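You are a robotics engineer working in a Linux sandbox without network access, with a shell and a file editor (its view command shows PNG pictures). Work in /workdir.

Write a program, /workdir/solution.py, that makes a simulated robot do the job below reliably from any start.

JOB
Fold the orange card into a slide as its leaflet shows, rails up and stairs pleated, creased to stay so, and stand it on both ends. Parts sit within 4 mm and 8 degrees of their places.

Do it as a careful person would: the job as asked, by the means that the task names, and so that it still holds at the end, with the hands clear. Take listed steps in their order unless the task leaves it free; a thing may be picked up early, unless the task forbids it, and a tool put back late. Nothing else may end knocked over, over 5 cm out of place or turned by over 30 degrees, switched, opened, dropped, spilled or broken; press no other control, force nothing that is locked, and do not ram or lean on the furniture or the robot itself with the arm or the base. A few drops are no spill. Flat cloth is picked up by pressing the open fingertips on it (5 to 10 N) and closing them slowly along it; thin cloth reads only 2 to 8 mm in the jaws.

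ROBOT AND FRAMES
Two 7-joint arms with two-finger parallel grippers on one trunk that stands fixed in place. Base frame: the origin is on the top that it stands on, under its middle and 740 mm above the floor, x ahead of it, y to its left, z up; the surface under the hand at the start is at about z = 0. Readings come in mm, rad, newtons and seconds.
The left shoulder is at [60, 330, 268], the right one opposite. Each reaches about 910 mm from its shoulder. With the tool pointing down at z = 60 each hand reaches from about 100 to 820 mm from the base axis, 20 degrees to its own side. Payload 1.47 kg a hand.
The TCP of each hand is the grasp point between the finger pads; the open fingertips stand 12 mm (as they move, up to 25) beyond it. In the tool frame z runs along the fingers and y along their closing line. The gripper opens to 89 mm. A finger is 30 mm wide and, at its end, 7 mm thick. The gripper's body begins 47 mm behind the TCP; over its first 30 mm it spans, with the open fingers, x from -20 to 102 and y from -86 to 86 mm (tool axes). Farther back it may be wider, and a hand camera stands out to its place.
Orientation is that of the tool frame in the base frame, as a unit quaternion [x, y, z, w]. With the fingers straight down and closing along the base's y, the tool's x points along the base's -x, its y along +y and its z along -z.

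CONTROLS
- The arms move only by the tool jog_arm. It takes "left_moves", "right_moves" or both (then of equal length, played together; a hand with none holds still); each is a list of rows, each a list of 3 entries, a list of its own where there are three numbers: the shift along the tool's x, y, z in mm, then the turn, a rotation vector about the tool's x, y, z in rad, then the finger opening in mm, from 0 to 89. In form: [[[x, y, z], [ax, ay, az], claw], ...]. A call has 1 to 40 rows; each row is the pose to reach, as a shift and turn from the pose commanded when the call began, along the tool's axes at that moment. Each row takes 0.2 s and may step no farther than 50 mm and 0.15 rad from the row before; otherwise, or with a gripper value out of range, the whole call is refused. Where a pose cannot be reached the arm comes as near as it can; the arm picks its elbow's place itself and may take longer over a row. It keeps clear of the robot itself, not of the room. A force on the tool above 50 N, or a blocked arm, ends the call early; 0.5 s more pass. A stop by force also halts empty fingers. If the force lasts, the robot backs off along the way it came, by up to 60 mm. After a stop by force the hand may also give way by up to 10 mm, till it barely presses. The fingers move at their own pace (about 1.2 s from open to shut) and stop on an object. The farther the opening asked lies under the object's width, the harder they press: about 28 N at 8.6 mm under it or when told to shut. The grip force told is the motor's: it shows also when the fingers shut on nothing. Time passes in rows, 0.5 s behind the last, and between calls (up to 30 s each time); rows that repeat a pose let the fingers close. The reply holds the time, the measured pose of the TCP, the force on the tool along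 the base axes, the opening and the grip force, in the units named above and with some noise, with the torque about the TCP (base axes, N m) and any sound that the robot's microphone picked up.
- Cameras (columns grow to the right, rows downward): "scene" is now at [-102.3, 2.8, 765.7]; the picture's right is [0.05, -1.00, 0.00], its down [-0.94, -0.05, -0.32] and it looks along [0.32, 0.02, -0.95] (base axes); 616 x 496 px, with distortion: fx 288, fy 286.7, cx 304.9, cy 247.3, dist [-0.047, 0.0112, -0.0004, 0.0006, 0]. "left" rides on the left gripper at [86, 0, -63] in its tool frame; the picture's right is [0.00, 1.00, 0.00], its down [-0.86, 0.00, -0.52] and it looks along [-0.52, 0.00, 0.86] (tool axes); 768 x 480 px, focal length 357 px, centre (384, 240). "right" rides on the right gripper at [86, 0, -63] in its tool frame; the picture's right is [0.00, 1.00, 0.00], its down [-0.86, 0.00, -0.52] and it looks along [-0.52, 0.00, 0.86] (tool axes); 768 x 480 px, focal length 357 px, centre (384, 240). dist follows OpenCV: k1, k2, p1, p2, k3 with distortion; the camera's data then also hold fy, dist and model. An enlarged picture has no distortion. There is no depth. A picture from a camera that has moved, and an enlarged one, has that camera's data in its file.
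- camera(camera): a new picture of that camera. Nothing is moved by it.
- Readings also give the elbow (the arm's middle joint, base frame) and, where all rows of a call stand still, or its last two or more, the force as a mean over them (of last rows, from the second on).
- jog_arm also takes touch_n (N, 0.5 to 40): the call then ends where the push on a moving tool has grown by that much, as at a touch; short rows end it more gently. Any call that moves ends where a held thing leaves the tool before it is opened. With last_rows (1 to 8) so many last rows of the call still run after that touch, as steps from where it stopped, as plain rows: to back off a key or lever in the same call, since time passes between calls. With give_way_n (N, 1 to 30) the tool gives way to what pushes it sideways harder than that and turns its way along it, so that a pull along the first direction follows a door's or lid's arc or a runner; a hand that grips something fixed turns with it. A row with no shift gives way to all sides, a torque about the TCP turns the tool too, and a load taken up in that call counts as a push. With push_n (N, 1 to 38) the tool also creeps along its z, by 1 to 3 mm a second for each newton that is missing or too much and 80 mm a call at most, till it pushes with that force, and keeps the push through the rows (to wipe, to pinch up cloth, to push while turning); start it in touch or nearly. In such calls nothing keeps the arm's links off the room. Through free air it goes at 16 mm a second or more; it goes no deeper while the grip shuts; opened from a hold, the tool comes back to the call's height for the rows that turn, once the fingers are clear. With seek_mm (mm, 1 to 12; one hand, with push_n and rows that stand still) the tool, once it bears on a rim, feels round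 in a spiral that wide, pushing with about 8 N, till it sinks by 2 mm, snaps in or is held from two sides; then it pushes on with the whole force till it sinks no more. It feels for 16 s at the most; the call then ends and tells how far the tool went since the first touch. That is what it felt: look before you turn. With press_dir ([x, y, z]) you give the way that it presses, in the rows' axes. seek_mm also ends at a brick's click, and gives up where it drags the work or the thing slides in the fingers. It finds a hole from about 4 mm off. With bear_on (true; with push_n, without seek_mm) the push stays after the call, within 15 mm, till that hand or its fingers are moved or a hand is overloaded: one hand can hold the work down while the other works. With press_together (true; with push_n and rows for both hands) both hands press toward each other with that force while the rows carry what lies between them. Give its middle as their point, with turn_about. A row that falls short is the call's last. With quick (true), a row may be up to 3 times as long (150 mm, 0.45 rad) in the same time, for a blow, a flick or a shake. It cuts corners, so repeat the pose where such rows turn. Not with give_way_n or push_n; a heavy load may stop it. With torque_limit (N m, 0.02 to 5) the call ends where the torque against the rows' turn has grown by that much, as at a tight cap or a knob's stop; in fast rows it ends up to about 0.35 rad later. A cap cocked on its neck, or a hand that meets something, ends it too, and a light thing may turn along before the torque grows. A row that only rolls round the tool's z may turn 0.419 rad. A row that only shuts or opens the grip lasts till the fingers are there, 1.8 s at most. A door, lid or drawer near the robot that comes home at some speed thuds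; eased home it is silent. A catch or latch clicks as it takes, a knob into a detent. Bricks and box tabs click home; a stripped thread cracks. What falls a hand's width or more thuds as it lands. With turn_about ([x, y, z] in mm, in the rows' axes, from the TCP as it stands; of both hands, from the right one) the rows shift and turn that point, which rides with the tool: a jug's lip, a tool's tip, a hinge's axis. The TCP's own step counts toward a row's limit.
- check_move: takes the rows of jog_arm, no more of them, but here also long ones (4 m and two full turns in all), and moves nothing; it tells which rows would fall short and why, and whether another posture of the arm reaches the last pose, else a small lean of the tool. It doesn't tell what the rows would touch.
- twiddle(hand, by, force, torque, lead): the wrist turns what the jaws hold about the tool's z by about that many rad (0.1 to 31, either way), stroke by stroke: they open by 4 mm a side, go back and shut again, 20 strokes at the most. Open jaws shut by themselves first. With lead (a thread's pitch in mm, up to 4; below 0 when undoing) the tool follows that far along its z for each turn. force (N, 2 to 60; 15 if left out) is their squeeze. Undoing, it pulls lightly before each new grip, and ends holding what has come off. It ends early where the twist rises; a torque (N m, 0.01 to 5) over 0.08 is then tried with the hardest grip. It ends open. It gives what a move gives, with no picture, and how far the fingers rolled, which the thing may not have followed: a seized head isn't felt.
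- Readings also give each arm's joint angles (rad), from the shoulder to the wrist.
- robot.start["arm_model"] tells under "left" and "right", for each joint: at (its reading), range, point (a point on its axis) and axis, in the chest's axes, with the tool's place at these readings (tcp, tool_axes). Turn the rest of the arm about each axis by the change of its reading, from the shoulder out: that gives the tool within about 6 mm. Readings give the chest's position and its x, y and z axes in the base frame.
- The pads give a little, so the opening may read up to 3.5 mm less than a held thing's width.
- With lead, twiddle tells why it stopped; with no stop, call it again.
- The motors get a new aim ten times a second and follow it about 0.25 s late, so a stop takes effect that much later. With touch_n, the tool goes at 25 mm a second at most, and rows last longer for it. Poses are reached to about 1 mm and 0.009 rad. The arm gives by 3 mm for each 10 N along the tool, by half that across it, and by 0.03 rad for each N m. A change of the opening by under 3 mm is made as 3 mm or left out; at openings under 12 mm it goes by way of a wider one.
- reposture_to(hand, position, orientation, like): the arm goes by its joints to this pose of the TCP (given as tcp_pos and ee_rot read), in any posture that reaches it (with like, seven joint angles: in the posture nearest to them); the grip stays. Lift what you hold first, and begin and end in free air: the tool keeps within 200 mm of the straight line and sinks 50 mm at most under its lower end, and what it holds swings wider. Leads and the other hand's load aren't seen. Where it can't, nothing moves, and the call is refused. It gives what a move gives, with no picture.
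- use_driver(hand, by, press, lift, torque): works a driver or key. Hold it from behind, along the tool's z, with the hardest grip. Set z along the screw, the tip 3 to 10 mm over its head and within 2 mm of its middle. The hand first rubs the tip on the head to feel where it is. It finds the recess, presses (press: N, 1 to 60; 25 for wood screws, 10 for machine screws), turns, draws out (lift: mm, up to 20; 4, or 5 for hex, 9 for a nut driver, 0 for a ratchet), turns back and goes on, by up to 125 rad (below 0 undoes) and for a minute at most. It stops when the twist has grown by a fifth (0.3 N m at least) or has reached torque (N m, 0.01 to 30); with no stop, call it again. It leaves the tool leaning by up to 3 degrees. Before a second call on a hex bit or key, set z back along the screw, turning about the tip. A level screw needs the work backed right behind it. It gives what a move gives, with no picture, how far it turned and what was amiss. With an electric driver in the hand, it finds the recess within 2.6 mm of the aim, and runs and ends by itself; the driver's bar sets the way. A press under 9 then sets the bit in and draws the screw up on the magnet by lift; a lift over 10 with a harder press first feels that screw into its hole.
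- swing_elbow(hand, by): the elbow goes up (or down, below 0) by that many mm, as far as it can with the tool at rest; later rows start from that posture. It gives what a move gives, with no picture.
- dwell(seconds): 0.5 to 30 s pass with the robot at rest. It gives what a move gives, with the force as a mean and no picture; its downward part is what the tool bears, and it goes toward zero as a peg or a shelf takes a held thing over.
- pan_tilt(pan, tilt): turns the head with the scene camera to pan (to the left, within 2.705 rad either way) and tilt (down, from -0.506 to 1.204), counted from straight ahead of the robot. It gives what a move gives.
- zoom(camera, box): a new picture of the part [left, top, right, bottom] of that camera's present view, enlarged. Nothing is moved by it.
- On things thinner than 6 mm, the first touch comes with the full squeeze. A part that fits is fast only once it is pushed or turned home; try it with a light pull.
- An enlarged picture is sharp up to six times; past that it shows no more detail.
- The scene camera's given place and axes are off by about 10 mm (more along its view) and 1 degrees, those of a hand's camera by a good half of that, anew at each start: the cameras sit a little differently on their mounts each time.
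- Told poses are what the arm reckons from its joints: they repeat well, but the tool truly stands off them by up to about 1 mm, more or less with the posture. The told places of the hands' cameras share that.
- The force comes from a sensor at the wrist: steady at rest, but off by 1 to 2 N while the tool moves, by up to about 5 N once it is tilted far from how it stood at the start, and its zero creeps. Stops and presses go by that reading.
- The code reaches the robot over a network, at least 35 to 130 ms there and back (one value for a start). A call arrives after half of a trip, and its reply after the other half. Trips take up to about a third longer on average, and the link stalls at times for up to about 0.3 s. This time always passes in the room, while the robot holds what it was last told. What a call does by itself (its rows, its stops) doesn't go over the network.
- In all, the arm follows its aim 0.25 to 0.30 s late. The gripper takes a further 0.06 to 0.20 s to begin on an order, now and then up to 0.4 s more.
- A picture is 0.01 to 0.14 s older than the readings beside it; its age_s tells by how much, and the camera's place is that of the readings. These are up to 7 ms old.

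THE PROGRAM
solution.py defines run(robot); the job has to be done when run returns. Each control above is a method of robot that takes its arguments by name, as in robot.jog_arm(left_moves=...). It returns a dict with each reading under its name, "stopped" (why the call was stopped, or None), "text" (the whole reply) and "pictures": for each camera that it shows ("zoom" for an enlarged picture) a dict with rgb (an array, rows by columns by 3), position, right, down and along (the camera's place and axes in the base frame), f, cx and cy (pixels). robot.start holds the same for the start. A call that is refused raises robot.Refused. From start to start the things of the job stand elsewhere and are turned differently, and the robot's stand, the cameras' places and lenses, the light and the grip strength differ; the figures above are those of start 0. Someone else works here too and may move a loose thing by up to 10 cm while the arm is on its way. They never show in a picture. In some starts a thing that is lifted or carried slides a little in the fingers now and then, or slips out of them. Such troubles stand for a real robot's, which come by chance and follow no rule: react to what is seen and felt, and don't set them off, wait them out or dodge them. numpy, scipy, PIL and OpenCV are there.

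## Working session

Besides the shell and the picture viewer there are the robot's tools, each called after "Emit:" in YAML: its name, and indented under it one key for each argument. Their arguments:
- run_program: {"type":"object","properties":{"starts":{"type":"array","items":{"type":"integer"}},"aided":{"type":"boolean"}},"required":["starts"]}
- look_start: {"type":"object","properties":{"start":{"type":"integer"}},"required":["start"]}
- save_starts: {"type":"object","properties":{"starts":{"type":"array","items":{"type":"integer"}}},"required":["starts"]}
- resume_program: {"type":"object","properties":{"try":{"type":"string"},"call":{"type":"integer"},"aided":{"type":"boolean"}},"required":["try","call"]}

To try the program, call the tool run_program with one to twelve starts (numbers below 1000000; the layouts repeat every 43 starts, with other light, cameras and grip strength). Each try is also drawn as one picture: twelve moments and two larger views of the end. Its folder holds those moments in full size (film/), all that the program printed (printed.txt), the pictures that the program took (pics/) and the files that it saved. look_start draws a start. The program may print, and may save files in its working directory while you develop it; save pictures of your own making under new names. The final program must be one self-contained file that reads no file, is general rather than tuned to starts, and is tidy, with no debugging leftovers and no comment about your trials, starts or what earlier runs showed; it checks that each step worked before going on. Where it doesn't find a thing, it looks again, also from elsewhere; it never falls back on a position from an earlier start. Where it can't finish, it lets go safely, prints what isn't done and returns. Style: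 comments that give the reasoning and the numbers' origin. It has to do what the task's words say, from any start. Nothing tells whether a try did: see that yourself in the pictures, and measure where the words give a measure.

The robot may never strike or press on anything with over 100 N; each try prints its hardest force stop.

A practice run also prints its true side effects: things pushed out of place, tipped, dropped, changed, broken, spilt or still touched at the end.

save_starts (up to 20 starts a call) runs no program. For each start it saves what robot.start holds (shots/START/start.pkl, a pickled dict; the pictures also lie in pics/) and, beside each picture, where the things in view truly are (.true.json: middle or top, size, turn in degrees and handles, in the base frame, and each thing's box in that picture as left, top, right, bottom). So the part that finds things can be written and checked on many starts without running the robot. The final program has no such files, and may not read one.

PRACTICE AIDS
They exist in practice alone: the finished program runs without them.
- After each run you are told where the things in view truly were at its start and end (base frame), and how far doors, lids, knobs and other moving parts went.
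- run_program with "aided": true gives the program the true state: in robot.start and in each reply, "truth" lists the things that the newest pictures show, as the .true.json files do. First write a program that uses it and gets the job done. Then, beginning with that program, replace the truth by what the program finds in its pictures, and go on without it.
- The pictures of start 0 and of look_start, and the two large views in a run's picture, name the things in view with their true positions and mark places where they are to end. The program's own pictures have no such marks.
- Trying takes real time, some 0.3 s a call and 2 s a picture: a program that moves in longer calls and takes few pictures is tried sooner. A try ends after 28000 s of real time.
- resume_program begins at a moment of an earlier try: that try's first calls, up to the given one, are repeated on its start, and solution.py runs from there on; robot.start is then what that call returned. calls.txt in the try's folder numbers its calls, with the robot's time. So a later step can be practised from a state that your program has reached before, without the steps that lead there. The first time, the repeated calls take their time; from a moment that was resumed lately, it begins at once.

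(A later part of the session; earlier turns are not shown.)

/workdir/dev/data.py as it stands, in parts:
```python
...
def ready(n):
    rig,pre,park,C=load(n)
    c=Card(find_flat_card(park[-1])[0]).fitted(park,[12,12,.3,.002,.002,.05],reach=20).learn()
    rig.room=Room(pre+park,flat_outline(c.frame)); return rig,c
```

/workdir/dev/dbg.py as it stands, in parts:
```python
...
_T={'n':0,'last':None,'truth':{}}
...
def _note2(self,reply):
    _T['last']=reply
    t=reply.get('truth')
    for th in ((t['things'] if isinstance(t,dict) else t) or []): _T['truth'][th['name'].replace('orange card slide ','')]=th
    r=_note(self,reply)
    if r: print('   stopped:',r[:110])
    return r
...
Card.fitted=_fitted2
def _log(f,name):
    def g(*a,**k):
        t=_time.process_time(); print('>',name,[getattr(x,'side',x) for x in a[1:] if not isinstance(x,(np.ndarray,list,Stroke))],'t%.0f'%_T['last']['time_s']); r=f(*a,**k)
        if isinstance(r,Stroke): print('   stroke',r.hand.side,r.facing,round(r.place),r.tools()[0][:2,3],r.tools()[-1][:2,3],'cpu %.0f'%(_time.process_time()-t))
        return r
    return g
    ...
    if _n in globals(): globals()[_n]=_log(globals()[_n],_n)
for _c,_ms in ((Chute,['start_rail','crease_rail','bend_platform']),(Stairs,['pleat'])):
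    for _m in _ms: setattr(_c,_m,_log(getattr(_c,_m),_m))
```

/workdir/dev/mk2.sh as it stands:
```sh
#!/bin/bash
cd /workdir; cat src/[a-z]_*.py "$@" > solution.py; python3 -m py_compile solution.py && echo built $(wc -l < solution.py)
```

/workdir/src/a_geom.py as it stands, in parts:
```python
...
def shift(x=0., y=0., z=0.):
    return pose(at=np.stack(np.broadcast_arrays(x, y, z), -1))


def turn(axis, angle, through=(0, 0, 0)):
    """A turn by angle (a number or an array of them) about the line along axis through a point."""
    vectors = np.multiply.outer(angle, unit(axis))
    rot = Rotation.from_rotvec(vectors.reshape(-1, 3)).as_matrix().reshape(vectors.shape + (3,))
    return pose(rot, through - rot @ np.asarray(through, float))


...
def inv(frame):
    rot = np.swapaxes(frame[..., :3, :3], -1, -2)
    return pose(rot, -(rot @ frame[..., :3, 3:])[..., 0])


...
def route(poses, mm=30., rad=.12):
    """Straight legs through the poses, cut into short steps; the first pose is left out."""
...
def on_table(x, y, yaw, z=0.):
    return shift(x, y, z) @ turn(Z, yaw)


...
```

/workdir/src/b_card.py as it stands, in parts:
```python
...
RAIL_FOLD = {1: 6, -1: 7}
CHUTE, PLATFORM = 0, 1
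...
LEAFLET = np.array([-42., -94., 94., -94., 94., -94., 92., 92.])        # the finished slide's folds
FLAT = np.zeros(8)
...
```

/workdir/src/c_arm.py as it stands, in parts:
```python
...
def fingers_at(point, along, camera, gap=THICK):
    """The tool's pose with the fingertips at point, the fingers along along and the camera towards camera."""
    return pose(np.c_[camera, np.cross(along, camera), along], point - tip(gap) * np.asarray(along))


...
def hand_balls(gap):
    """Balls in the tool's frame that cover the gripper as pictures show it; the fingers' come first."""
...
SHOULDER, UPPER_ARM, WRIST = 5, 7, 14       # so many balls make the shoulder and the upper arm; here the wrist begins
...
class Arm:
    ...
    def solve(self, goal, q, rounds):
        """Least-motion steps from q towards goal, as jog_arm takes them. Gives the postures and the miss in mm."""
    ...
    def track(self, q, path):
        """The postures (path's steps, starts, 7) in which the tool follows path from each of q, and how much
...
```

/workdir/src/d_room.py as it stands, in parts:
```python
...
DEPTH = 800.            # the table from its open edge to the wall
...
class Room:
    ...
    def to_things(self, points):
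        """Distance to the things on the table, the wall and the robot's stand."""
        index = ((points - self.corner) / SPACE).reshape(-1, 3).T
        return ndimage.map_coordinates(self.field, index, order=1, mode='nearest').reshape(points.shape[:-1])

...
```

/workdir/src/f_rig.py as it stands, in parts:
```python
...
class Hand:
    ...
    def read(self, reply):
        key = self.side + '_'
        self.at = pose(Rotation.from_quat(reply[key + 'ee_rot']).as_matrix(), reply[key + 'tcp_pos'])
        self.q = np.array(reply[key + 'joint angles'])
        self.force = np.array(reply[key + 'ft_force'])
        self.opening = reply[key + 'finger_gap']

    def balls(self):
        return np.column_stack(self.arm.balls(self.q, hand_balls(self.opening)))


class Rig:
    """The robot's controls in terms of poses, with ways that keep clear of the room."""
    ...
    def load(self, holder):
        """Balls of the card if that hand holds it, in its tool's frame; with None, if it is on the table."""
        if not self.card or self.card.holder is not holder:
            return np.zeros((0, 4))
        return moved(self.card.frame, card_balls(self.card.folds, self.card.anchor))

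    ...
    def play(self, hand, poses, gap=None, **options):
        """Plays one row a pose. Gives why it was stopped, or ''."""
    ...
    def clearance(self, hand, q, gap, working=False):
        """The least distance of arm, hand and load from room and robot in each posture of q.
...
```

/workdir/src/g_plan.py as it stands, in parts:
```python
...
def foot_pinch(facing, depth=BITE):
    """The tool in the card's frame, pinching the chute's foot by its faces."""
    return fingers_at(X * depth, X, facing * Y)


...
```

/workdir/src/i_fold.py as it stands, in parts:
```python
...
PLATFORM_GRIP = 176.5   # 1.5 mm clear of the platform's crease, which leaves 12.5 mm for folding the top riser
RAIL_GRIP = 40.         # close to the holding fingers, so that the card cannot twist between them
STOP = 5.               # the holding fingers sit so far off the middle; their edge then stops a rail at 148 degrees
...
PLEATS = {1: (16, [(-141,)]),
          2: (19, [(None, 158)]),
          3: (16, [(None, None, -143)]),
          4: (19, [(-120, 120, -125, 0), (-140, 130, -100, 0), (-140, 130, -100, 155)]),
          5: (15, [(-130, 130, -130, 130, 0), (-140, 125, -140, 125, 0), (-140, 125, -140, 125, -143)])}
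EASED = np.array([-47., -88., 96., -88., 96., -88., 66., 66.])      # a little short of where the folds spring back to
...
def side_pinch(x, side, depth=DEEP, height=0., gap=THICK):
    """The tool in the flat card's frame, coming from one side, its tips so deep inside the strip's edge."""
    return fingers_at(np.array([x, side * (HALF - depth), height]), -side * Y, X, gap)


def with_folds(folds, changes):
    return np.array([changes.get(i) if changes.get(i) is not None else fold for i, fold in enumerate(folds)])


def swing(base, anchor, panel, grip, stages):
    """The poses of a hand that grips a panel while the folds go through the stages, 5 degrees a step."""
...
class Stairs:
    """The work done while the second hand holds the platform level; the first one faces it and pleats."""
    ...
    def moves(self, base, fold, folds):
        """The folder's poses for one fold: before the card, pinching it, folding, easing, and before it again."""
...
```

```bash
cd /workdir && cut -c1-190 $(ls -d runs/* | tail -1)/printed.txt | tail -70
```

```text
> survey [] t0
 fit1 t26 n3 match 0.97 moved [16.8 -8.1 -0. ] [-0.  -0.   1.7] chute err [ 0.   2.7 -0.1]
> plan_shove [] t26
> plan_nudge [] t26
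> plan_shove [] t26
   stroke left 1 171 [ 144.2 -107.5] [ 229.4 -102.5] cpu 1
   stroke left 1 253 [  67.2 -134.3] [  67.2 -134.2] cpu 2
> study ['left'] t26
 fit2 t62 n1 match 1.00 moved [-0.1  0.1 -0. ] [ 0. -0. -0.] chute err [ 0.1  2.7 -0.1]
 fit3 t62 n1 match 1.00 moved [-0.1  0.2  0. ] [ 0.  0. -0.] chute err [ 0.1  2.7 -0.1]
 fit4 t62 n5 match 1.00 moved [2.7 1.5 0. ] [-0.   0.  -0.5] chute err [-0.3 -0.1 -0.1]
> plan_shove [] t62
> plan_nudge [] t62
> plan_shove [] t62
   stroke left -1 171 [ 142.  -110.2] [ 228.4 -100.4] cpu 1
   stroke left 1 250 [  66.8 -134. ] [  66.9 -134.2] cpu 2
> shove [] t62
 fit5 t79 n1 match 1.00 moved [-0.4  0.4 -0.1] [-0. -0.  0.] chute err [ 0.2  0.1 -0.1] end err [ 0.6 -0.  -0.1]
 fit6 t80 n1 match 0.96 moved [ 0.2  0.1 -0. ] [-0. -0.  0.] chute err [ 0.2 -0.1 -0.1] end err [ 0.6 -0.3 -0.1]
   stopped: stopped in row 8 (left hand): the force on the tool changed by as much as was asked; the commanded pose now li
 fit7 t96 n1 match 0.99 moved [  1.6 -30.2  -0. ] [-0.  -0.   7.1] chute err [ 0.1  0.7 -0.3] end err [ 0.6  0.8 -0.7]
> plan_shove [] t96
   stroke left 1 171 [ 138.7 -100.8] [227.7 -85.3] cpu 1
> shove [] t96
 fit8 t103 n1 match 1.00 moved [ 0.1 -0.3 -0.1] [ 0.  -0.   0.1] chute err [-0.   0.9 -0.3] end err [ 0.7  0.7 -0.6]
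 fit9 t105 n1 match 1.00 moved [-1.3  0.1 -0. ] [-0. -0. -0.] chute err [ 1.2  1.3 -0.3] end err [ 1.9  1.1 -0.5]
   stopped: stopped in row 6 (left hand): the force on the tool changed by as much as was asked; the commanded pose now li
 fit10 t118 n1 match 0.99 moved [-1.5  0.5 -0.1] [ 0.  -0.  -0.6] chute err [ 0.3  1.2 -0.1] end err [0.7 0.5 0.4]
> take ['left', 1] t118
 fit11 t128 n1 match 1.00 moved [ 0.8 -0.2 -0. ] [ 0.  -0.  -0.1] chute err [-0.6  1.  -0.1] end err [-0.4  0.5  0.5]
 fit12 t175 n4 match 0.99 moved [ 0.5 -0.2  0.2] [-0.2  0.3 -0. ] chute err [ 0.6 -0.5 -0.5] end err [0.6 0.3 0.4]
[array([ 0.7, -0.9,  1. ,  2.4,  2.3, -1.3, -1.4]), array([-0.1, -1. ,  0.4,  2.6,  1.9,  1.5, -1.7])]
> start_rail [1] t175
> crease_rail [1] t204
Traceback (most recent call last):
  File "solution.py", line 1370, in run
    chute.raise_rails(); chute.bend_platform()
    ~~~~~~~~~~~~~~~~~^^
  File "solution.py", line 1221, in raise_rails
    self.crease_rail(rail)
    ~~~~~~~~~~~~~~~~^^^^^^
  File "solution.py", line 1358, in g
    t=_time.process_time(); print('>',name,[getattr(x,'side',x) for x in a[1:] if not isinstance(x,(np.ndarray,list,Stroke))],'t%.0f'%_T['last']['time_s']); r=f(*a,**k)
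                                                                                                                                                               ~^^^^^^^^
  File "solution.py", line 1204, in crease_rail
    frame = self.offer(rail)
  File "solution.py", line 1173, in offer
    self.roll_to(0 if rail == self.side else np.pi)
    ~~~~~~~~~~~~^^^^^^^^^^^^^^^^^^^^^^^^^^^^^^^^^^^
  File "solution.py", line 1160, in roll_to
    self.rig.go(self.holder, *[self.rolled(a) @ inv(self.rig.card.frame) for a in np.linspace(now, angle, 4)[1:]])
    ~~~~~~~~~~~^^^^^^^^^^^^^^^^^^^^^^^^^^^^^^^^^^^^^^^^^^^^^^^^^^^^^^^^^^^^^^^^^^^^^^^^^^^^^^^^^^^^^^^^^^^^^^^^^^^
  File "solution.py", line 629, in go
    raise Trouble(f'the {hand.side} hand did not get through: {stopped or f"{far:.0f} mm, {wide:.2f} rad short"}')
<run_path>.Trouble: the left hand did not get through: 15 mm, 0.52 rad short
```

```bash
cd /workdir && tail -22 runs/038_start26/calls.txt | cut -c1-260; ls runs/038_start26/film | tail -4
```

```text
103 163.4 s jog_arm
104 163.5 s camera
105 167.1 s jog_arm
106 169.1 s jog_arm
107 169.1 s camera
108 172.7 s jog_arm
109 174.7 s jog_arm
110 174.7 s camera
111 178.4 s jog_arm
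112 182.2 s jog_arm
113 183.8 s jog_arm
114 185.8 s jog_arm
115 187.4 s jog_arm
116 188.9 s jog_arm
117 190.1 s jog_arm
118 191.6 s jog_arm
119 196.4 s jog_arm
120 198.6 s jog_arm
121 200.6 s jog_arm
122 204.2 s jog_arm
123 205.8 s jog_arm
124 208.0 s jog_arm
08_128s.png
09_153s.png
10_182s.png
11_208s.png
```

View /workdir/runs/038_start26/film.png

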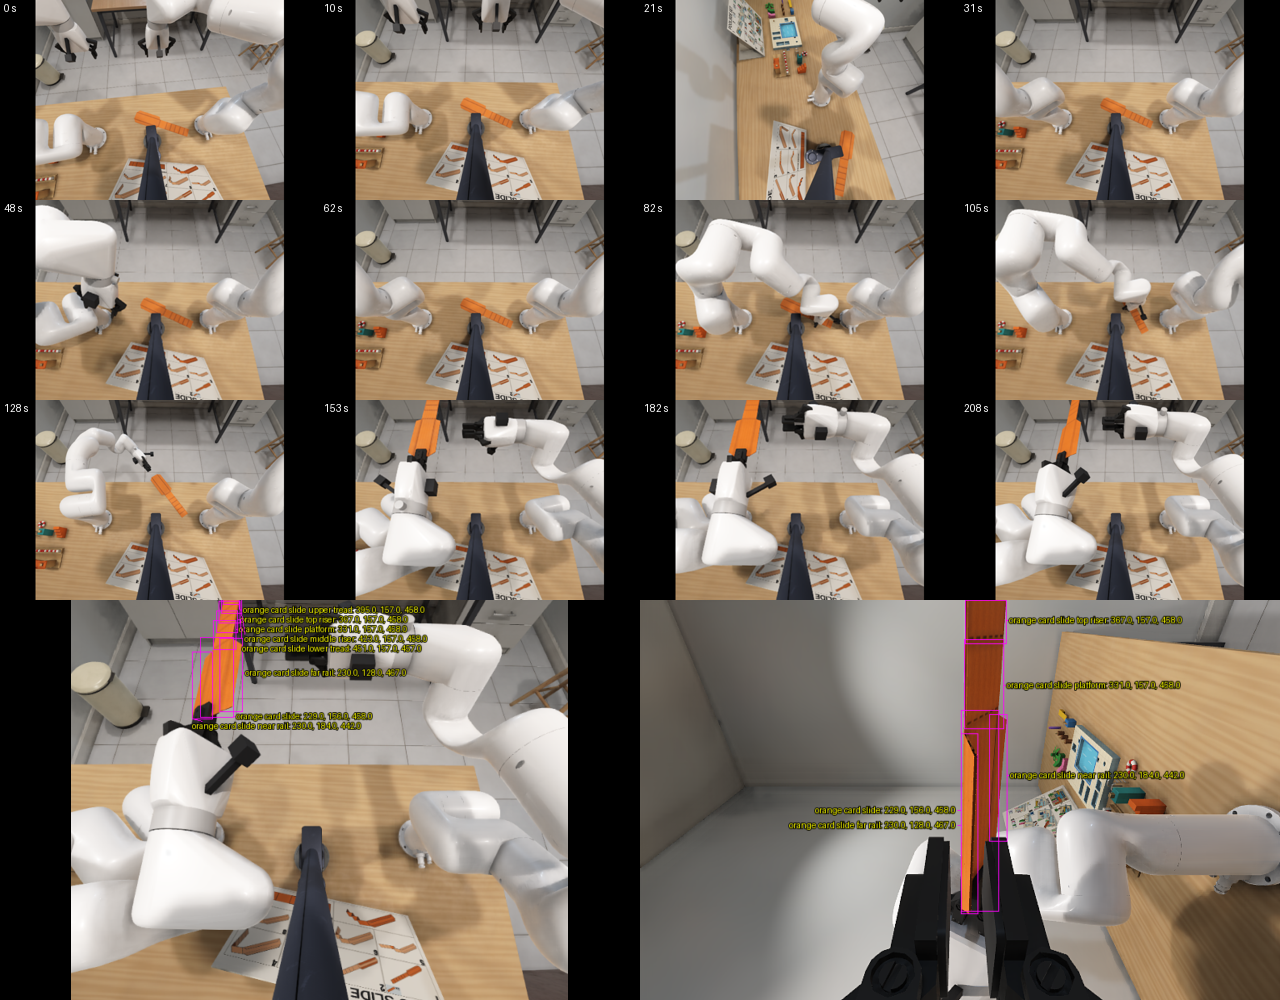

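```bash
cd /workdir && cat > dev/r2.py <<'E'
def run(robot):
    import os
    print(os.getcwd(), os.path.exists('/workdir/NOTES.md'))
    rig=Rig(robot); A=rig.hands[0]; A.gap=0; print(A.q)
    rig.hands[1].gap=0
    K=A.at@inv(shift(y=-5)@foot_pinch(-1)); K2=A.at@inv(shift(y=-5)@foot_pinch(1))
    print(K,K2)
    K=K if K[2,2]<0 else K2
    grip=inv(K)@A.at
    for a,b in ((0,60),(60,90),(90,118)):
        rig.play(A,swing(K,7,CHUTE,grip,[with_folds(FLAT,{6:a}),with_folds(FLAT,{6:b})])); print(A.q,_T['last']['text'][:420])
E
dev/mk2.sh dev/dbg.py dev/r2.py
```

```text
built 1376
```

Emit:
resume_program:
  try: "038_start26"
  call: 118

```text
start 26: the program crashed; ended at 192 s after 0 calls; force stops 0; side effects: card slide is still touched; card slide far rail is still touched; picture: runs/039_start26/film.png
truly, at the start (base frame, mm): orange card slide middle [141.0, 19.0, 1.0], turned -116.0 degrees; orange card slide far rail middle [170.0, 4.0, 1.0], turned to 0.0 degrees (shut 92.0, open 0.0); orange card slide platform middle [97.0, -73.0, 1.0], turned to -0.0 degrees (shut -42.0, open 0.0); orange card slide near rail middle [111.0, 32.0, 1.0], turned to 0.0 degrees (shut 92.0, open 0.0); orange card slide top riser middle [81.0, -106.0, 1.0], turned to -0.0 degrees (shut -94.0, open 0.0); orange card slide upper tread middle [69.0, -131.0, 1.0], turned to -0.0 degrees (shut 94.0, open 0.0)
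truly, at the end (base frame, mm): orange card slide middle [230.0, 160.0, 469.0], turned 0.0 degrees; orange card slide far rail middle [231.0, 127.0, 469.0], turned to -0.2 degrees (shut 92.0, open 0.0); orange card slide near rail middle [231.0, 192.0, 469.0], turned to 0.8 degrees (shut 92.0, open 0.0); orange card slide platform middle [332.0, 160.0, 469.0], turned to -0.1 degrees (shut -42.0, open 0.0); orange card slide top riser middle [368.0, 160.0, 469.0], turned to -0.1 degrees (shut -94.0, open 0.0); orange card slide upper tread middle [396.0, 161.0, 469.0], turned to -0.0 degrees (shut 94.0, open 0.0); orange card slide middle riser middle [424.0, 161.0, 469.0], turned to -0.0 degrees (shut -94.0, open 0.0)
truly, parts that move: orange card slide far rail turns from 92 (shut) to 0 (open) degrees: 0 at the start, -0.2 to 0.3 on the way, -0.2 at the end; orange card slide platform turns from -42 (shut) to 0 (open) degrees: -0 at the start, -0.4 to -0 on the way, -0.1 at the end; orange card slide near rail turns from 92 (shut) to 0 (open) degrees: 0 at the start, 0 to 0.8 on the way, 0.8 at the end; orange card slide top riser turns from -94 (shut) to 0 (open) degrees: -0 at the start, -0.1 to -0 on the way, -0.1 at the end; orange card slide upper tread turns from 94 (shut) to 0 (open) degrees: -0 at the start, -0 to -0 on the way, -0 at the end; orange card slide middle riser turns from -94 (shut) to 0 (open) degrees: -0 at the start, -0 to -0 on the way, -0 at the end; orange card slide lower tread turns from 94 (shut) to 0 (open) degrees: -0 at the start, -0 to -0 on the way, 0 at the end; orange card slide bottom riser turns from -94 (shut) to 0 (open) degrees: -0 at the start, -0 to -0 on the way, -0 at the end
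/workdir/runs/039_start26 True
Traceback (most recent call last):
  File "solution.py", line 1369, in run
    rig=Rig(robot); A=rig.hands[0]; A.gap=0; print(A.q)
  File "solution.py", line 588, in __init__
    self.wood = wood_warmth(robot.start['pictures']['scene']['rgb'])
                            ~~~~~~~~~~~~~~~~~~~~~~~^^^^^^^^^
KeyError: 'scene'
```

```bash
cd /workdir && python3 - <<'E'
p='dev/dbg.py'; s=open(p).read()
s=s.replace("def _log(f,name):\n    def g(*a,**k):\n","""class _Count:
    def __init__(s,robot,n=0): s.real=robot; _T['calls']=n
    def __getattr__(s,a):
        f=getattr(s.real,a)
        if a in ('start','Refused'): return f
        def g(*x,**k): _T['calls']+=1; return f(*x,**k)
        return g
class _P(_pickle.Pickler):
    def persistent_id(s,o):
        if isinstance(o,type) and globals().get(o.__name__) is o and o.__module__==Rig.__module__: return ('c',o.__name__)
        if isinstance(o,_Count): return ('r',)
        if isinstance(o,np.ndarray) and o.nbytes>1e6:
            import os; f=os.path.abspath('big%x_%d.npy'%(id(o),o.size))
            if not os.path.exists(f): np.save(f,o.astype(np.float16) if o.dtype==np.float32 else o)
            return ('b',f)
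def _restore(robot,path):
    n=int(path.split('ck')[-1][:-4]); r=_Count(robot,n)
    class U(_pickle.Unpickler):
        def persistent_load(s,p):
            if p[0]=='b': x=np.load(p[1]); return x.astype(np.float32) if x.dtype==np.float16 else x
            return globals()[p[1]] if p[0]=='c' else r
    _T['last']=robot.start
    return U(open('/workdir/runs/'+path,'rb')).load()
def _log(f,name):
    def g(*a,**k):
        if _T.get('ck') and 'plan' not in name: _P(open('ck%d.pkl'%_T['calls'],'wb')).dump(a)
""")
s=s.replace("""'t%.0f'%_T['last']['time_s']); r=f""","""'t%.0f'%_T['last']['time_s'],'call',_T.get('calls')); r=f""")
s=s.replace("(Chute,['start_rail','crease_rail','bend_platform']),(Stairs,['pleat'])","(Chute,['__init__','start_rail','crease_rail','bend_platform']),(Stairs,['__init__','pleat'])")
s=s.replace("""    if r: print('   stopped:',r[:110])""","""    if r and 'as much as was asked' not in r: print('   stopped:',r[:160])
    tx=reply.get('text') or ''
    if 'short' in tx or 'reach' in tx: print('   text:',tx.split('time_s')[0][:300].replace('\\n',' '))""")
open(p,'w').write(s)
p='dev/r2.py'; s=open(p).read()
s=s.replace("    rig=Rig(robot);","    robot.start['pictures']={'scene':robot.camera(camera='scene')['pictures']['scene']}\n    rig=Rig(robot);")
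open(p,'w').write(s)
E
dev/mk2.sh dev/dbg.py dev/r2.py
```

```text
built 1403
```

Emit:
resume_program:
  try: "038_start26"
  call: 118

```text
start 26: the program ran to its end; ended at 198 s after 4 calls; force stops 0; side effects: card slide is still touched; card slide far rail is still touched; picture: runs/040_start26/film.png
truly, at the start (base frame, mm): orange card slide middle [141.0, 19.0, 1.0], turned -116.0 degrees; orange card slide far rail middle [170.0, 4.0, 1.0], turned to 0.0 degrees (shut 92.0, open 0.0); orange card slide platform middle [97.0, -73.0, 1.0], turned to -0.0 degrees (shut -42.0, open 0.0); orange card slide near rail middle [111.0, 32.0, 1.0], turned to 0.0 degrees (shut 92.0, open 0.0); orange card slide top riser middle [81.0, -106.0, 1.0], turned to -0.0 degrees (shut -94.0, open 0.0); orange card slide upper tread middle [69.0, -131.0, 1.0], turned to -0.0 degrees (shut 94.0, open 0.0)
truly, at the end (base frame, mm): orange card slide middle [230.0, 133.0, 446.0], turned 0.0 degrees; orange card slide far rail middle [231.0, 128.0, 470.0], turned to 96.4 degrees (shut 92.0, open 0.0); orange card slide near rail middle [230.0, 129.0, 414.0], turned to 0.8 degrees (shut 92.0, open 0.0); orange card slide platform middle [332.0, 133.0, 445.0], turned to -0.1 degrees (shut -42.0, open 0.0); orange card slide top riser middle [368.0, 134.0, 445.0], turned to -0.1 degrees (shut -94.0, open 0.0); orange card slide upper tread middle [396.0, 134.0, 445.0], turned to -0.0 degrees (shut 94.0, open 0.0); orange card slide middle riser middle [424.0, 134.0, 444.0], turned to -0.0 degrees (shut -94.0, open 0.0); orange card slide lower tread middle [452.0, 134.0, 444.0], turned to 0.0 degrees (shut 94.0, open 0.0); orange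 card slide bottom riser middle [480.0, 134.0, 444.0], turned to -0.0 degrees (shut -94.0, open 0.0)
truly, parts that move: orange card slide far rail turns from 92 (shut) to 0 (open) degrees: 0 at the start, -0.2 to 96.4 on the way, 96.4 at the end; orange card slide platform turns from -42 (shut) to 0 (open) degrees: -0 at the start, -0.1 to -0 on the way, -0.1 at the end; orange card slide near rail turns from 92 (shut) to 0 (open) degrees: 0 at the start, 0 to 0.8 on the way, 0.8 at the end; orange card slide top riser turns from -94 (shut) to 0 (open) degrees: -0 at the start, -0.1 to -0 on the way, -0.1 at the end; orange card slide upper tread turns from 94 (shut) to 0 (open) degrees: -0 at the start, -0 to -0 on the way, -0 at the end; orange card slide middle riser turns from -94 (shut) to 0 (open) degrees: -0 at the start, -0 to -0 on the way, -0 at the end; orange card slide lower tread turns from 94 (shut) to 0 (open) degrees: 0 at the start, 0 to 0 on the way, 0 at the end; orange card slide bottom riser turns from -94 (shut) to 0 (open) degrees: -0 at the start, -0 to -0 on the way, -0 at the end
/workdir/runs/040_start26 True
[ 0.9 -0.7  1.   2.5  2.2 -1.5 -2.8]
[[  1.    0.    0.  150.8]
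 [  0.    1.    0.  170.8]
 [ -0.    0.    1.  469.8]
 [  0.    0.    0.    1. ]] [[  1.    0.   -0.  150.8]
 [  0.   -1.    0.  160.8]
 [ -0.    0.   -1.  469.8]
 [  0.    0.    0.    1. ]]
[ 0.7 -0.9  1.1  2.5  2.3 -1.3 -1.8] time_s: 194.7
left_tcp_pos: [148.1, 150.8, 444.1]
left_ee_rot: [0.684, -0.185, 0.681, -0.184]
left_ft_force: [0.1, -0.7, 0.6]
left_ft_torque: [0.13, 0.08, -0.14]
left_finger_gap: 2.1
left_gripper_force: 24.3
left_joint angles: [0.658, -0.899, 1.131, 2.464, 2.325, -1.299, -1.808]
left_elbow: [-139.7, 424.0, 468.1]
right_tcp_pos: [189.7, 105.6, 470.2]
right_ee_rot: [0.708, -0.001, -0.002, -0.706]
right_ft_force: [-3.1,
[ 0.5 -1.   1.2  2.4  2.4 -1.2 -1.4] time_s: 196.5
left_tcp_pos: [148.2, 135.9, 440.3]
left_ee_rot: [0.71, -0.001, 0.705, 0.002]
left_ft_force: [-0.1, -2.6, 0.6]
left_ft_torque: [0.14, 0.07, -0.05]
left_finger_gap: 2.1
left_gripper_force: 24.1
left_joint angles: [0.51, -1.03, 1.164, 2.41, 2.435, -1.18, -1.401]
left_elbow: [-173.9, 405.0, 437.0]
right_tcp_pos: [189.8, 105.9, 470.4]
right_ee_rot: [0.708, -0.003, -0.002, -0.706]
right_ft_force: [-3.0, 5.6,
   text: 
[ 0.4 -1.2  1.1  2.4  2.6 -1.1 -1.5] time_s: 197.9
left_tcp_pos: [148.2, 131.8, 440.9]
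left_ee_rot: [0.708, 0.043, 0.704, 0.044]
left_ft_force: [-0.1, -1.7, 1.0]
left_ft_torque: [0.11, 0.13, -0.13]
left_finger_gap: 2.1
left_gripper_force: 24.5
left_joint angles: [0.398, -1.19, 1.129, 2.368, 2.581, -1.082, -1.464]
left_elbow: [-202.0, 389.0, 397.0]
left hand out of reach, approached as far as the arm can: row 3 (row 3: the arm would meet the robot's body
```

```bash
cd /workdir && cat > /tmp/t.py <<'E'
exec(open('/workdir/dev/data.py').read())
rig,c=ready(26); h=rig.hands[0]
for q in ([0.658,-0.899,1.131,2.464,2.325,-1.299,-1.808],[0.51,-1.03,1.164,2.41,2.435,-1.18,-1.401],[0.398,-1.19,1.129,2.368,2.581,-1.082,-1.464]):
    C,R=h.arm.balls(np.array(q),hand_balls(2)); d=rig.room.to_things(C)-R; i=SHOULDER+d[SHOULDER:].argmin(); print(i,d[i],C[i],rig.clearance(h,np.array([q]),2,True))
    D=np.linalg.norm(C[WRIST:,None]-C[:UPPER_ARM],axis=-1)-R[WRIST:,None]-R[:UPPER_ARM]; print(np.unravel_index(D.argmin(),D.shape),D.min())
print(h.arm.low,h.arm.high)
E
OMP_NUM_THREADS=1 python3 /tmp/t.py
```

```text
14 -1.0260963439941406 [-98.7   67.77 460.43] [-1.03]
(np.int64(20), np.int64(1)) 86.58320478844234
14 -12.497718811035156 [-98.86  56.35 467.01] [-12.5]
(np.int64(20), np.int64(1)) 94.46609934610368
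14 -11.803962707519531 [-98.06  57.08 481.97] [-11.8]
(np.int64(20), np.int64(1)) 97.45089191089903
[-3.05 -2.02 -3.05 -0.05 -3.05 -1.66 -3.05] [3.05 2.06 3.05 3.16 3.05 3.11 3.05]
```

```bash
cd /workdir && cat > dev/t_stage.py <<'E'
exec(open('/workdir/dev/data.py').read())
rig,c=ready(2); L,R=rig.hands; print(DEPTH-rig.room.edge)
def ways(stage,side,facing):
    rolled=lambda a: stage@turn(X,-side*a)
    G=foot_pinch(facing); A=[rolled(a)@G for a in np.linspace(np.pi/2,np.pi,4)]
    for rail,base in ((-side,rolled(np.pi)),(side,rolled(0))):
        g=shift(y=-rail*STOP)@G; f=RAIL_FOLD[rail]
        A+=swing(base,f+1,CHUTE,g,[FLAT,with_folds(FLAT,{f:118}),FLAT])[::4]
        if rail==-side: A+=[rolled(a)@G for a in np.linspace(np.pi,0,7)]
    A+=[stage@G,stage@G@shift(z=-70)]
    look=lambda a: rolled(np.pi/2)@shift(120)@turn(Z,a)@fingers_at(X*15+Z*115,-Z,X)
    B=[look(a) for a in (-np.pi/2,0,np.pi/2,0)]+[stage@side_pinch(RAIL_GRIP,side,d) for d in (-70,9,-70)]+[stage@side_pinch(PLATFORM_GRIP,side,-70)]
    B+=swing(stage,CHUTE,PLATFORM,side_pinch(PLATFORM_GRIP,side),[FLAT,LEAFLET*1.9])[::4]
    return A,B
def best(hand,poses,gap):
    arm=hand.arm; q=rig.random.uniform(.8*arm.low,.8*arm.high,(40,7)); q,miss=arm.solve(poses[0],q,30); q=q[miss<.5]
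    if not len(q): return -99,0,None
    W,room=arm.track(q,[poses[0]]+route(poses,60,.3)); W=W[:,room>0]; room=room[room>0]
    if not len(room): return -99,0,None
    cl=rig.clearance(hand,W[::2],gap,True).min(0); w=np.minimum(cl,70)+100*np.minimum(room,.4); i=w.argmax(); return w[i],(round(cl[i]),round(room[i],2),int((w>w[i]-25).sum())),W[0,i]
import itertools
res=[]; part=int(sys.argv[1])
for k,(x,y,z,yaw,tilt) in enumerate(itertools.product((200,270,340),(-60,40,140,240),(430,490),(0,-25,-50,-75,-100),(0,45,80))):
    if k%2!=part: continue
    side=-1; st=on_table(x,y,np.radians(yaw),z)@turn(X,side*np.radians(tilt))
    if (st@shift(344))[0,3]>600: continue
    b=best(R,ways(st,side,1)[1],20)
    if b[0]<70: continue
    a=[best(L,ways(st,side,f)[0],0) for f in (1,-1)]
    res.append((min(a[0][0],a[1][0],b[0]),(x,y,z,yaw,tilt),a[0][1],a[1][1],b[1]))
res.sort(key=lambda r:-r[0])
for r in res[:12]: print(r)
E
(OMP_NUM_THREADS=1 timeout 560 python3 dev/t_stage.py 0 > /tmp/o0 2>&1 & OMP_NUM_THREADS=1 timeout 560 python3 dev/t_stage.py 1 > /tmp/o1 2>&1; wait); cat /tmp/o0 /tmp/o1 | sed 's/np.float64//g'
```

```text
726.3941857305591
((95.98067144614392), (270, -60, 490, -75, 80), (78, (0.32), 3), (90, (0.37), 1), (74, (0.26), 2))
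((90.69933357387934), (340, -60, 490, -50, 45), (72, (0.31), 12), (77, (0.21), 3), (98, (0.79), 7))
((71.51514177387675), (270, -60, 490, -50, 45), (52, (0.29), 5), (55, (0.17), 3), (99, (0.6), 4))
((70.69264706076294), (340, -60, 490, -75, 80), (86, (0.46), 1), (82, (0.4), 3), (128, (0.01), 1))
((64.54463037627454), (340, 40, 490, -50, 45), (28, (0.36), 3), (62, (0.24), 1), (114, (0.52), 3))
((62.401656517871984), (270, 40, 490, -25, 0), (45, (0.17), 2), (70, (0.18), 1), (72, (0.19), 3))
((54.48252695768598), (270, -60, 430, -50, 80), (40, (0.17), 5), (45, (0.1), 3), (133, (0.41), 3))
((54.40206313379764), (270, -60, 430, -75, 45), (45, (0.23), 6), (23, (0.32), 2), (82, (0.14), 1))
((47.85923113972288), (340, -60, 430, -75, 45), (55, (0.16), 5), (15, (0.33), 1), (88, (0.3), 2))
((42.74512237578156), (200, 40, 430, -50, 80), (34, (0.08), 2), (43, (0.07), 1), (130, (0.08), 1))
((42.47254135004864), (200, 40, 490, -50, 45), (38, (0.27), 2), (42, (0.0), 1), (71, (0.36), 3))
((32.083066929235855), (340, -60, 430, -50, 80), (26, (0.24), 6), (22, (0.1), 6), (95, (0.66), 4))
726.3941857305591
((82.34392945776649), (270, -60, 490, -50, 80), (58, (0.38), 3), (59, (0.23), 4), (126, (0.39), 3))
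((75.08099401073106), (270, -60, 490, -75, 45), (64, (0.31), 5), (76, (0.05), 2), (66, (0.33), 1))
((74.37935772604249), (340, -60, 490, -75, 45), (102, (0.37), 5), (77, (0.04), 2), (57, (0.36), 2))
((70.82646889435934), (200, -60, 490, -50, 80), (46, (0.25), 4), (56, (0.34), 1), (99, (0.53), 2))
((66.54604595586207), (200, 40, 490, -50, 80), (36, (0.3), 2), (46, (0.3), 2), (59, (0.27), 5))
((62.76527404785156), (270, 40, 490, -25, 45), (23, (0.41), 3), (72, (0.07), 1), (103, (0.93), 5))
((56.90788722029228), (200, 140, 490, -25, 45), (49, (0.08), 1), (55, (0.13), 1), (109, (0.51), 4))
((51.83752483761437), (270, -60, 430, -75, 80), (24, (0.38), 4), (32, (0.2), 9), (80, (0.28), 3))
((43.60742029282737), (270, 40, 430, -25, 80), (14, (0.3), 1), (63, (0.04), 1), (61, (0.69), 5))
((40.470109733117596), (270, -60, 490, -25, 45), (12, (0.28), 1), (35, (0.41), 3), (115, (0.9), 3))
((33.85531505440836), (340, -60, 430, -75, 80), (26, (0.4), 2), (22, (0.12), 3), (58, (0.46), 1))
((23.69876484538741), (200, 40, 430, -50, 45), (18, (0.05), 2), (46, (0.09), 2), (74, (0.45), 2))
```

```bash
cd /workdir && sed -i 's/itertools.product((200,270,340),(-60,40,140,240),(430,490),(0,-25,-50,-75,-100),(0,45,80))/itertools.product((290,330,370),(-110,-60,-10),(490,540),(-45,-60,-75),(15,35,55))/; s/>600: continue/>590: continue/' dev/t_stage.py && (OMP_NUM_THREADS=1 timeout 560 python3 dev/t_stage.py 0 > /tmp/o0 2>&1 & OMP_NUM_THREADS=1 timeout 560 python3 dev/t_stage.py 1 > /tmp/o1 2>&1; wait); (head -8 /tmp/o0; head -8 /tmp/o1) | sed 's/np.float64//g'
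```

```text
726.3941857305591
((110.0), (290, -110, 540, -45, 35), (89, (0.44), 5), (74, (0.61), 1), (102, (0.78), 1))
((110.0), (330, -110, 540, -60, 55), (84, (0.42), 7), (115, (0.47), 3), (123, (0.5), 3))
((110.0), (370, -110, 540, -60, 55), (90, (0.57), 6), (106, (0.55), 1), (125, (0.59), 6))
((109.32151113061742), (330, -110, 540, -45, 35), (87, (0.61), 6), (84, (0.39), 1), (110, (0.88), 4))
((108.7817662055428), (330, -110, 490, -45, 55), (75, (0.49), 5), (78, (0.39), 4), (123, (0.73), 4))
((106.35360071215783), (290, -110, 540, -60, 55), (86, (0.36), 4), (92, (0.38), 2), (83, (0.71), 2))
((104.26158142089844), (290, -110, 490, -45, 55), (71, (0.35), 5), (64, (0.49), 4), (81, (0.54), 6))
726.3941857305591
((110.0), (290, -110, 540, -45, 55), (76, (0.47), 4), (93, (0.43), 1), (123, (0.66), 1))
((110.0), (330, -110, 540, -45, 55), (88, (0.67), 6), (110, (0.46), 6), (129, (0.66), 4))
((107.29402785261439), (330, -60, 540, -45, 55), (91, (0.48), 4), (87, (0.38), 6), (110, (0.37), 6))
((105.58678479455861), (290, -60, 540, -45, 55), (76, (0.43), 5), (75, (0.36), 3), (107, (0.41), 3))
((104.96874722242532), (370, -10, 490, -60, 55), (68, (0.42), 3), (78, (0.35), 1), (86, (0.48), 3))
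((104.76854705810547), (330, -110, 540, -45, 15), (89, (0.68), 3), (76, (0.58), 4), (65, (0.46), 5))
((103.366943359375), (330, -110, 540, -75, 55), (85, (0.46), 4), (128, (0.43), 3), (63, (0.51), 2))
```

```bash
cd /workdir && sed -e 's/ready(2)/ready(4)/; s/itertools.product((290,330,370),(-110,-60,-10),(490,540),(-45,-60,-75),(15,35,55))/itertools.product((230,300,370,440),(-60,40,140,240),(530,600),(-50,-25,0,25),(20,50))/; s/if (st@shift(344))\[0,3\]>590: continue/if rig.room.to_things((st@shift(344))[None,:3,3])[0]<70: continue/' dev/t_stage.py > /tmp/ts.py && (OMP_NUM_THREADS=1 timeout 560 python3 /tmp/ts.py 0 > /tmp/o0 2>&1 & OMP_NUM_THREADS=1 timeout 560 python3 /tmp/ts.py 1 > /tmp/o1 2>&1; wait); (head -7 /tmp/o0; head -7 /tmp/o1) | sed 's/np.float64//g'
```

```text
531.2679470536738
((103.2444076538086), (440, 240, 600, -25, 20), (99, (0.46), 5), (122, (0.55), 2), (63, (0.71), 3))
((96.2300351471664), (440, 240, 530, -25, 20), (83, (0.28), 7), (99, (0.26), 1), (63, (0.86), 5))
((92.92456552394825), (370, 240, 530, -25, 20), (73, (0.23), 9), (104, (0.37), 3), (84, (1.04), 2))
((91.37266209284064), (370, 240, 600, -25, 20), (83, (0.43), 9), (112, (0.21), 2), (112, (0.83), 5))
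((90.76439436242006), (370, 240, 530, -50, 20), (92, (0.29), 7), (99, (0.4), 2), (68, (0.23), 5))
((90.46505097323137), (300, 240, 600, -25, 20), (73, (0.26), 6), (95, (0.2), 2), (95, (0.59), 5))
531.2679470536738
((109.70551402831266), (300, 140, 600, -25, 50), (71, (0.55), 5), (81, (0.4), 3), (75, (0.44), 7))
((101.32629018715215), (370, 240, 530, -25, 50), (62, (0.39), 9), (104, (0.44), 4), (93, (0.47), 8))
((98.25213717589833), (230, 140, 530, -25, 50), (70, (0.4), 2), (77, (0.28), 1), (97, (0.39), 5))
((86.5637100565057), (230, 40, 600, -25, 50), (77, (0.17), 1), (78, (0.5), 2), (82, (0.58), 7))
((83.35213667354331), (300, 140, 530, -25, 50), (92, (0.2), 3), (69, (0.14), 1), (97, (0.65), 5))
((82.36082778239616), (300, 140, 600, -50, 50), (82, (0.42), 2), (112, (0.45), 1), (80, (0.12), 2))
```

```bash
cd /workdir && cat > dev/t_stage2.py <<'E'
src=open('/workdir/dev/t_stage.py').read().split('import itertools')[0].replace('ready(2)','ready(int(sys.argv[2]))'); exec(src)
import itertools
res=[]; part=int(sys.argv[1]); S=Stairs.__new__(Stairs); S.side=1
for k,(x,y,z,yaw) in enumerate(itertools.product((120,180,240,300),(-100,-30,40,120),(480,540,600),(-25,0,25))):
    if k%2!=part: continue
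    st=on_table(x,y,np.radians(yaw),z)
    if rig.room.to_things((st@shift(344))[None,:3,3])[0]<70: continue
    poses=[]
    for fold in PLEATS:
        folds=with_folds(EASED,dict.fromkeys(range(fold,6),0)); m=S.moves(st,fold,folds); poses+=m[:1]+m[2][3::6]+m[2][-1:]+m[4:]
    a=best(L,poses,14)
    if a[0]<60: continue
    b=best(R,[st@side_pinch(PLATFORM_GRIP,-1)]*2,0)
    res.append((min(a[0],b[0]),(x,y,z,yaw),a[1],b[1]))
res.sort(key=lambda r:(-round(r[0]/5),-r[2][2]))
for r in res[:6]: print(r)
E
for n in 2 4; do (OMP_NUM_THREADS=1 timeout 280 python3 dev/t_stage2.py 0 $n > /tmp/o0 2>&1 & OMP_NUM_THREADS=1 timeout 280 python3 dev/t_stage2.py 1 $n > /tmp/o1 2>&1; wait); cat /tmp/o0 /tmp/o1 | sed 's/np.float64//g'; done
```

```text
726.3941857305591
((97.33658095360596), (300, 120, 540, 25), (83, (0.27), 8), (97, (0.48), 11))
((97.21564492530204), (240, -100, 600, 25), (100, (0.27), 2), (138, (0.54), 7))
((91.30108642578125), (180, -100, 540, 0), (51, (0.41), 13), (136, (0.72), 10))
((88.25324511298324), (240, -30, 600, 0), (76, (0.18), 11), (142, (1.01), 12))
((87.91947379313706), (180, -100, 600, -25), (95, (0.18), 10), (93, (0.58), 8))
((90.09272989573599), (240, 120, 540, 25), (85, (0.2), 10), (100, (1.49), 12))
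726.3941857305591
((87.9852421215926), (120, -30, 600, -25), (111, (0.18), 12), (93, (0.52), 4))
((89.70784061010207), (180, -100, 600, 0), (111, (0.2), 10), (76, (0.84), 9))
((89.03010024603867), (240, 120, 540, 0), (56, (0.33), 9), (152, (1.01), 9))
((88.00483258945117), (120, 120, 600, -25), (111, (0.18), 8), (99, (0.66), 10))
((91.06871400423539), (180, 120, 600, -25), (99, (0.21), 8), (120, (0.74), 15))
((91.35468865808221), (240, -100, 600, 0), (75, (0.21), 8), (148, (1.03), 7))
531.2679470536738
((90.5064697265625), (240, 120, 480, 0), (51, (0.49), 10), (73, (0.86), 7))
((89.1110130655722), (240, 120, 540, 25), (102, (0.19), 8), (71, (1.13), 7))
((88.03765034398684), (240, 120, 600, 0), (138, (0.18), 8), (73, (0.77), 12))
((88.73768367938885), (180, 120, 540, -25), (51, (0.37), 7), (63, (0.66), 4))
((84.05766399699928), (180, 120, 600, 0), (132, (0.14), 13), (115, (1.0), 10))
((86.13536250315882), (300, 120, 540, -25), (54, (0.32), 11), (87, (0.81), 4))
531.2679470536738
((103.19681869820678), (240, 120, 540, 0), (89, (0.33), 6), (73, (0.87), 7))
((98.062929449663), (180, 120, 540, 0), (81, (0.28), 7), (110, (0.87), 8))
((95.59013472717223), (240, 120, 480, 25), (63, (0.33), 12), (71, (1.38), 3))
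((91.07771845483884), (180, 120, 600, -25), (111, (0.21), 10), (65, (0.76), 4))
((90.30622531104368), (240, 120, 600, -25), (73, (0.2), 10), (82, (0.86), 4))
((91.10397783098846), (120, 120, 540, 0), (81, (0.21), 6), (90, (0.76), 5))
```

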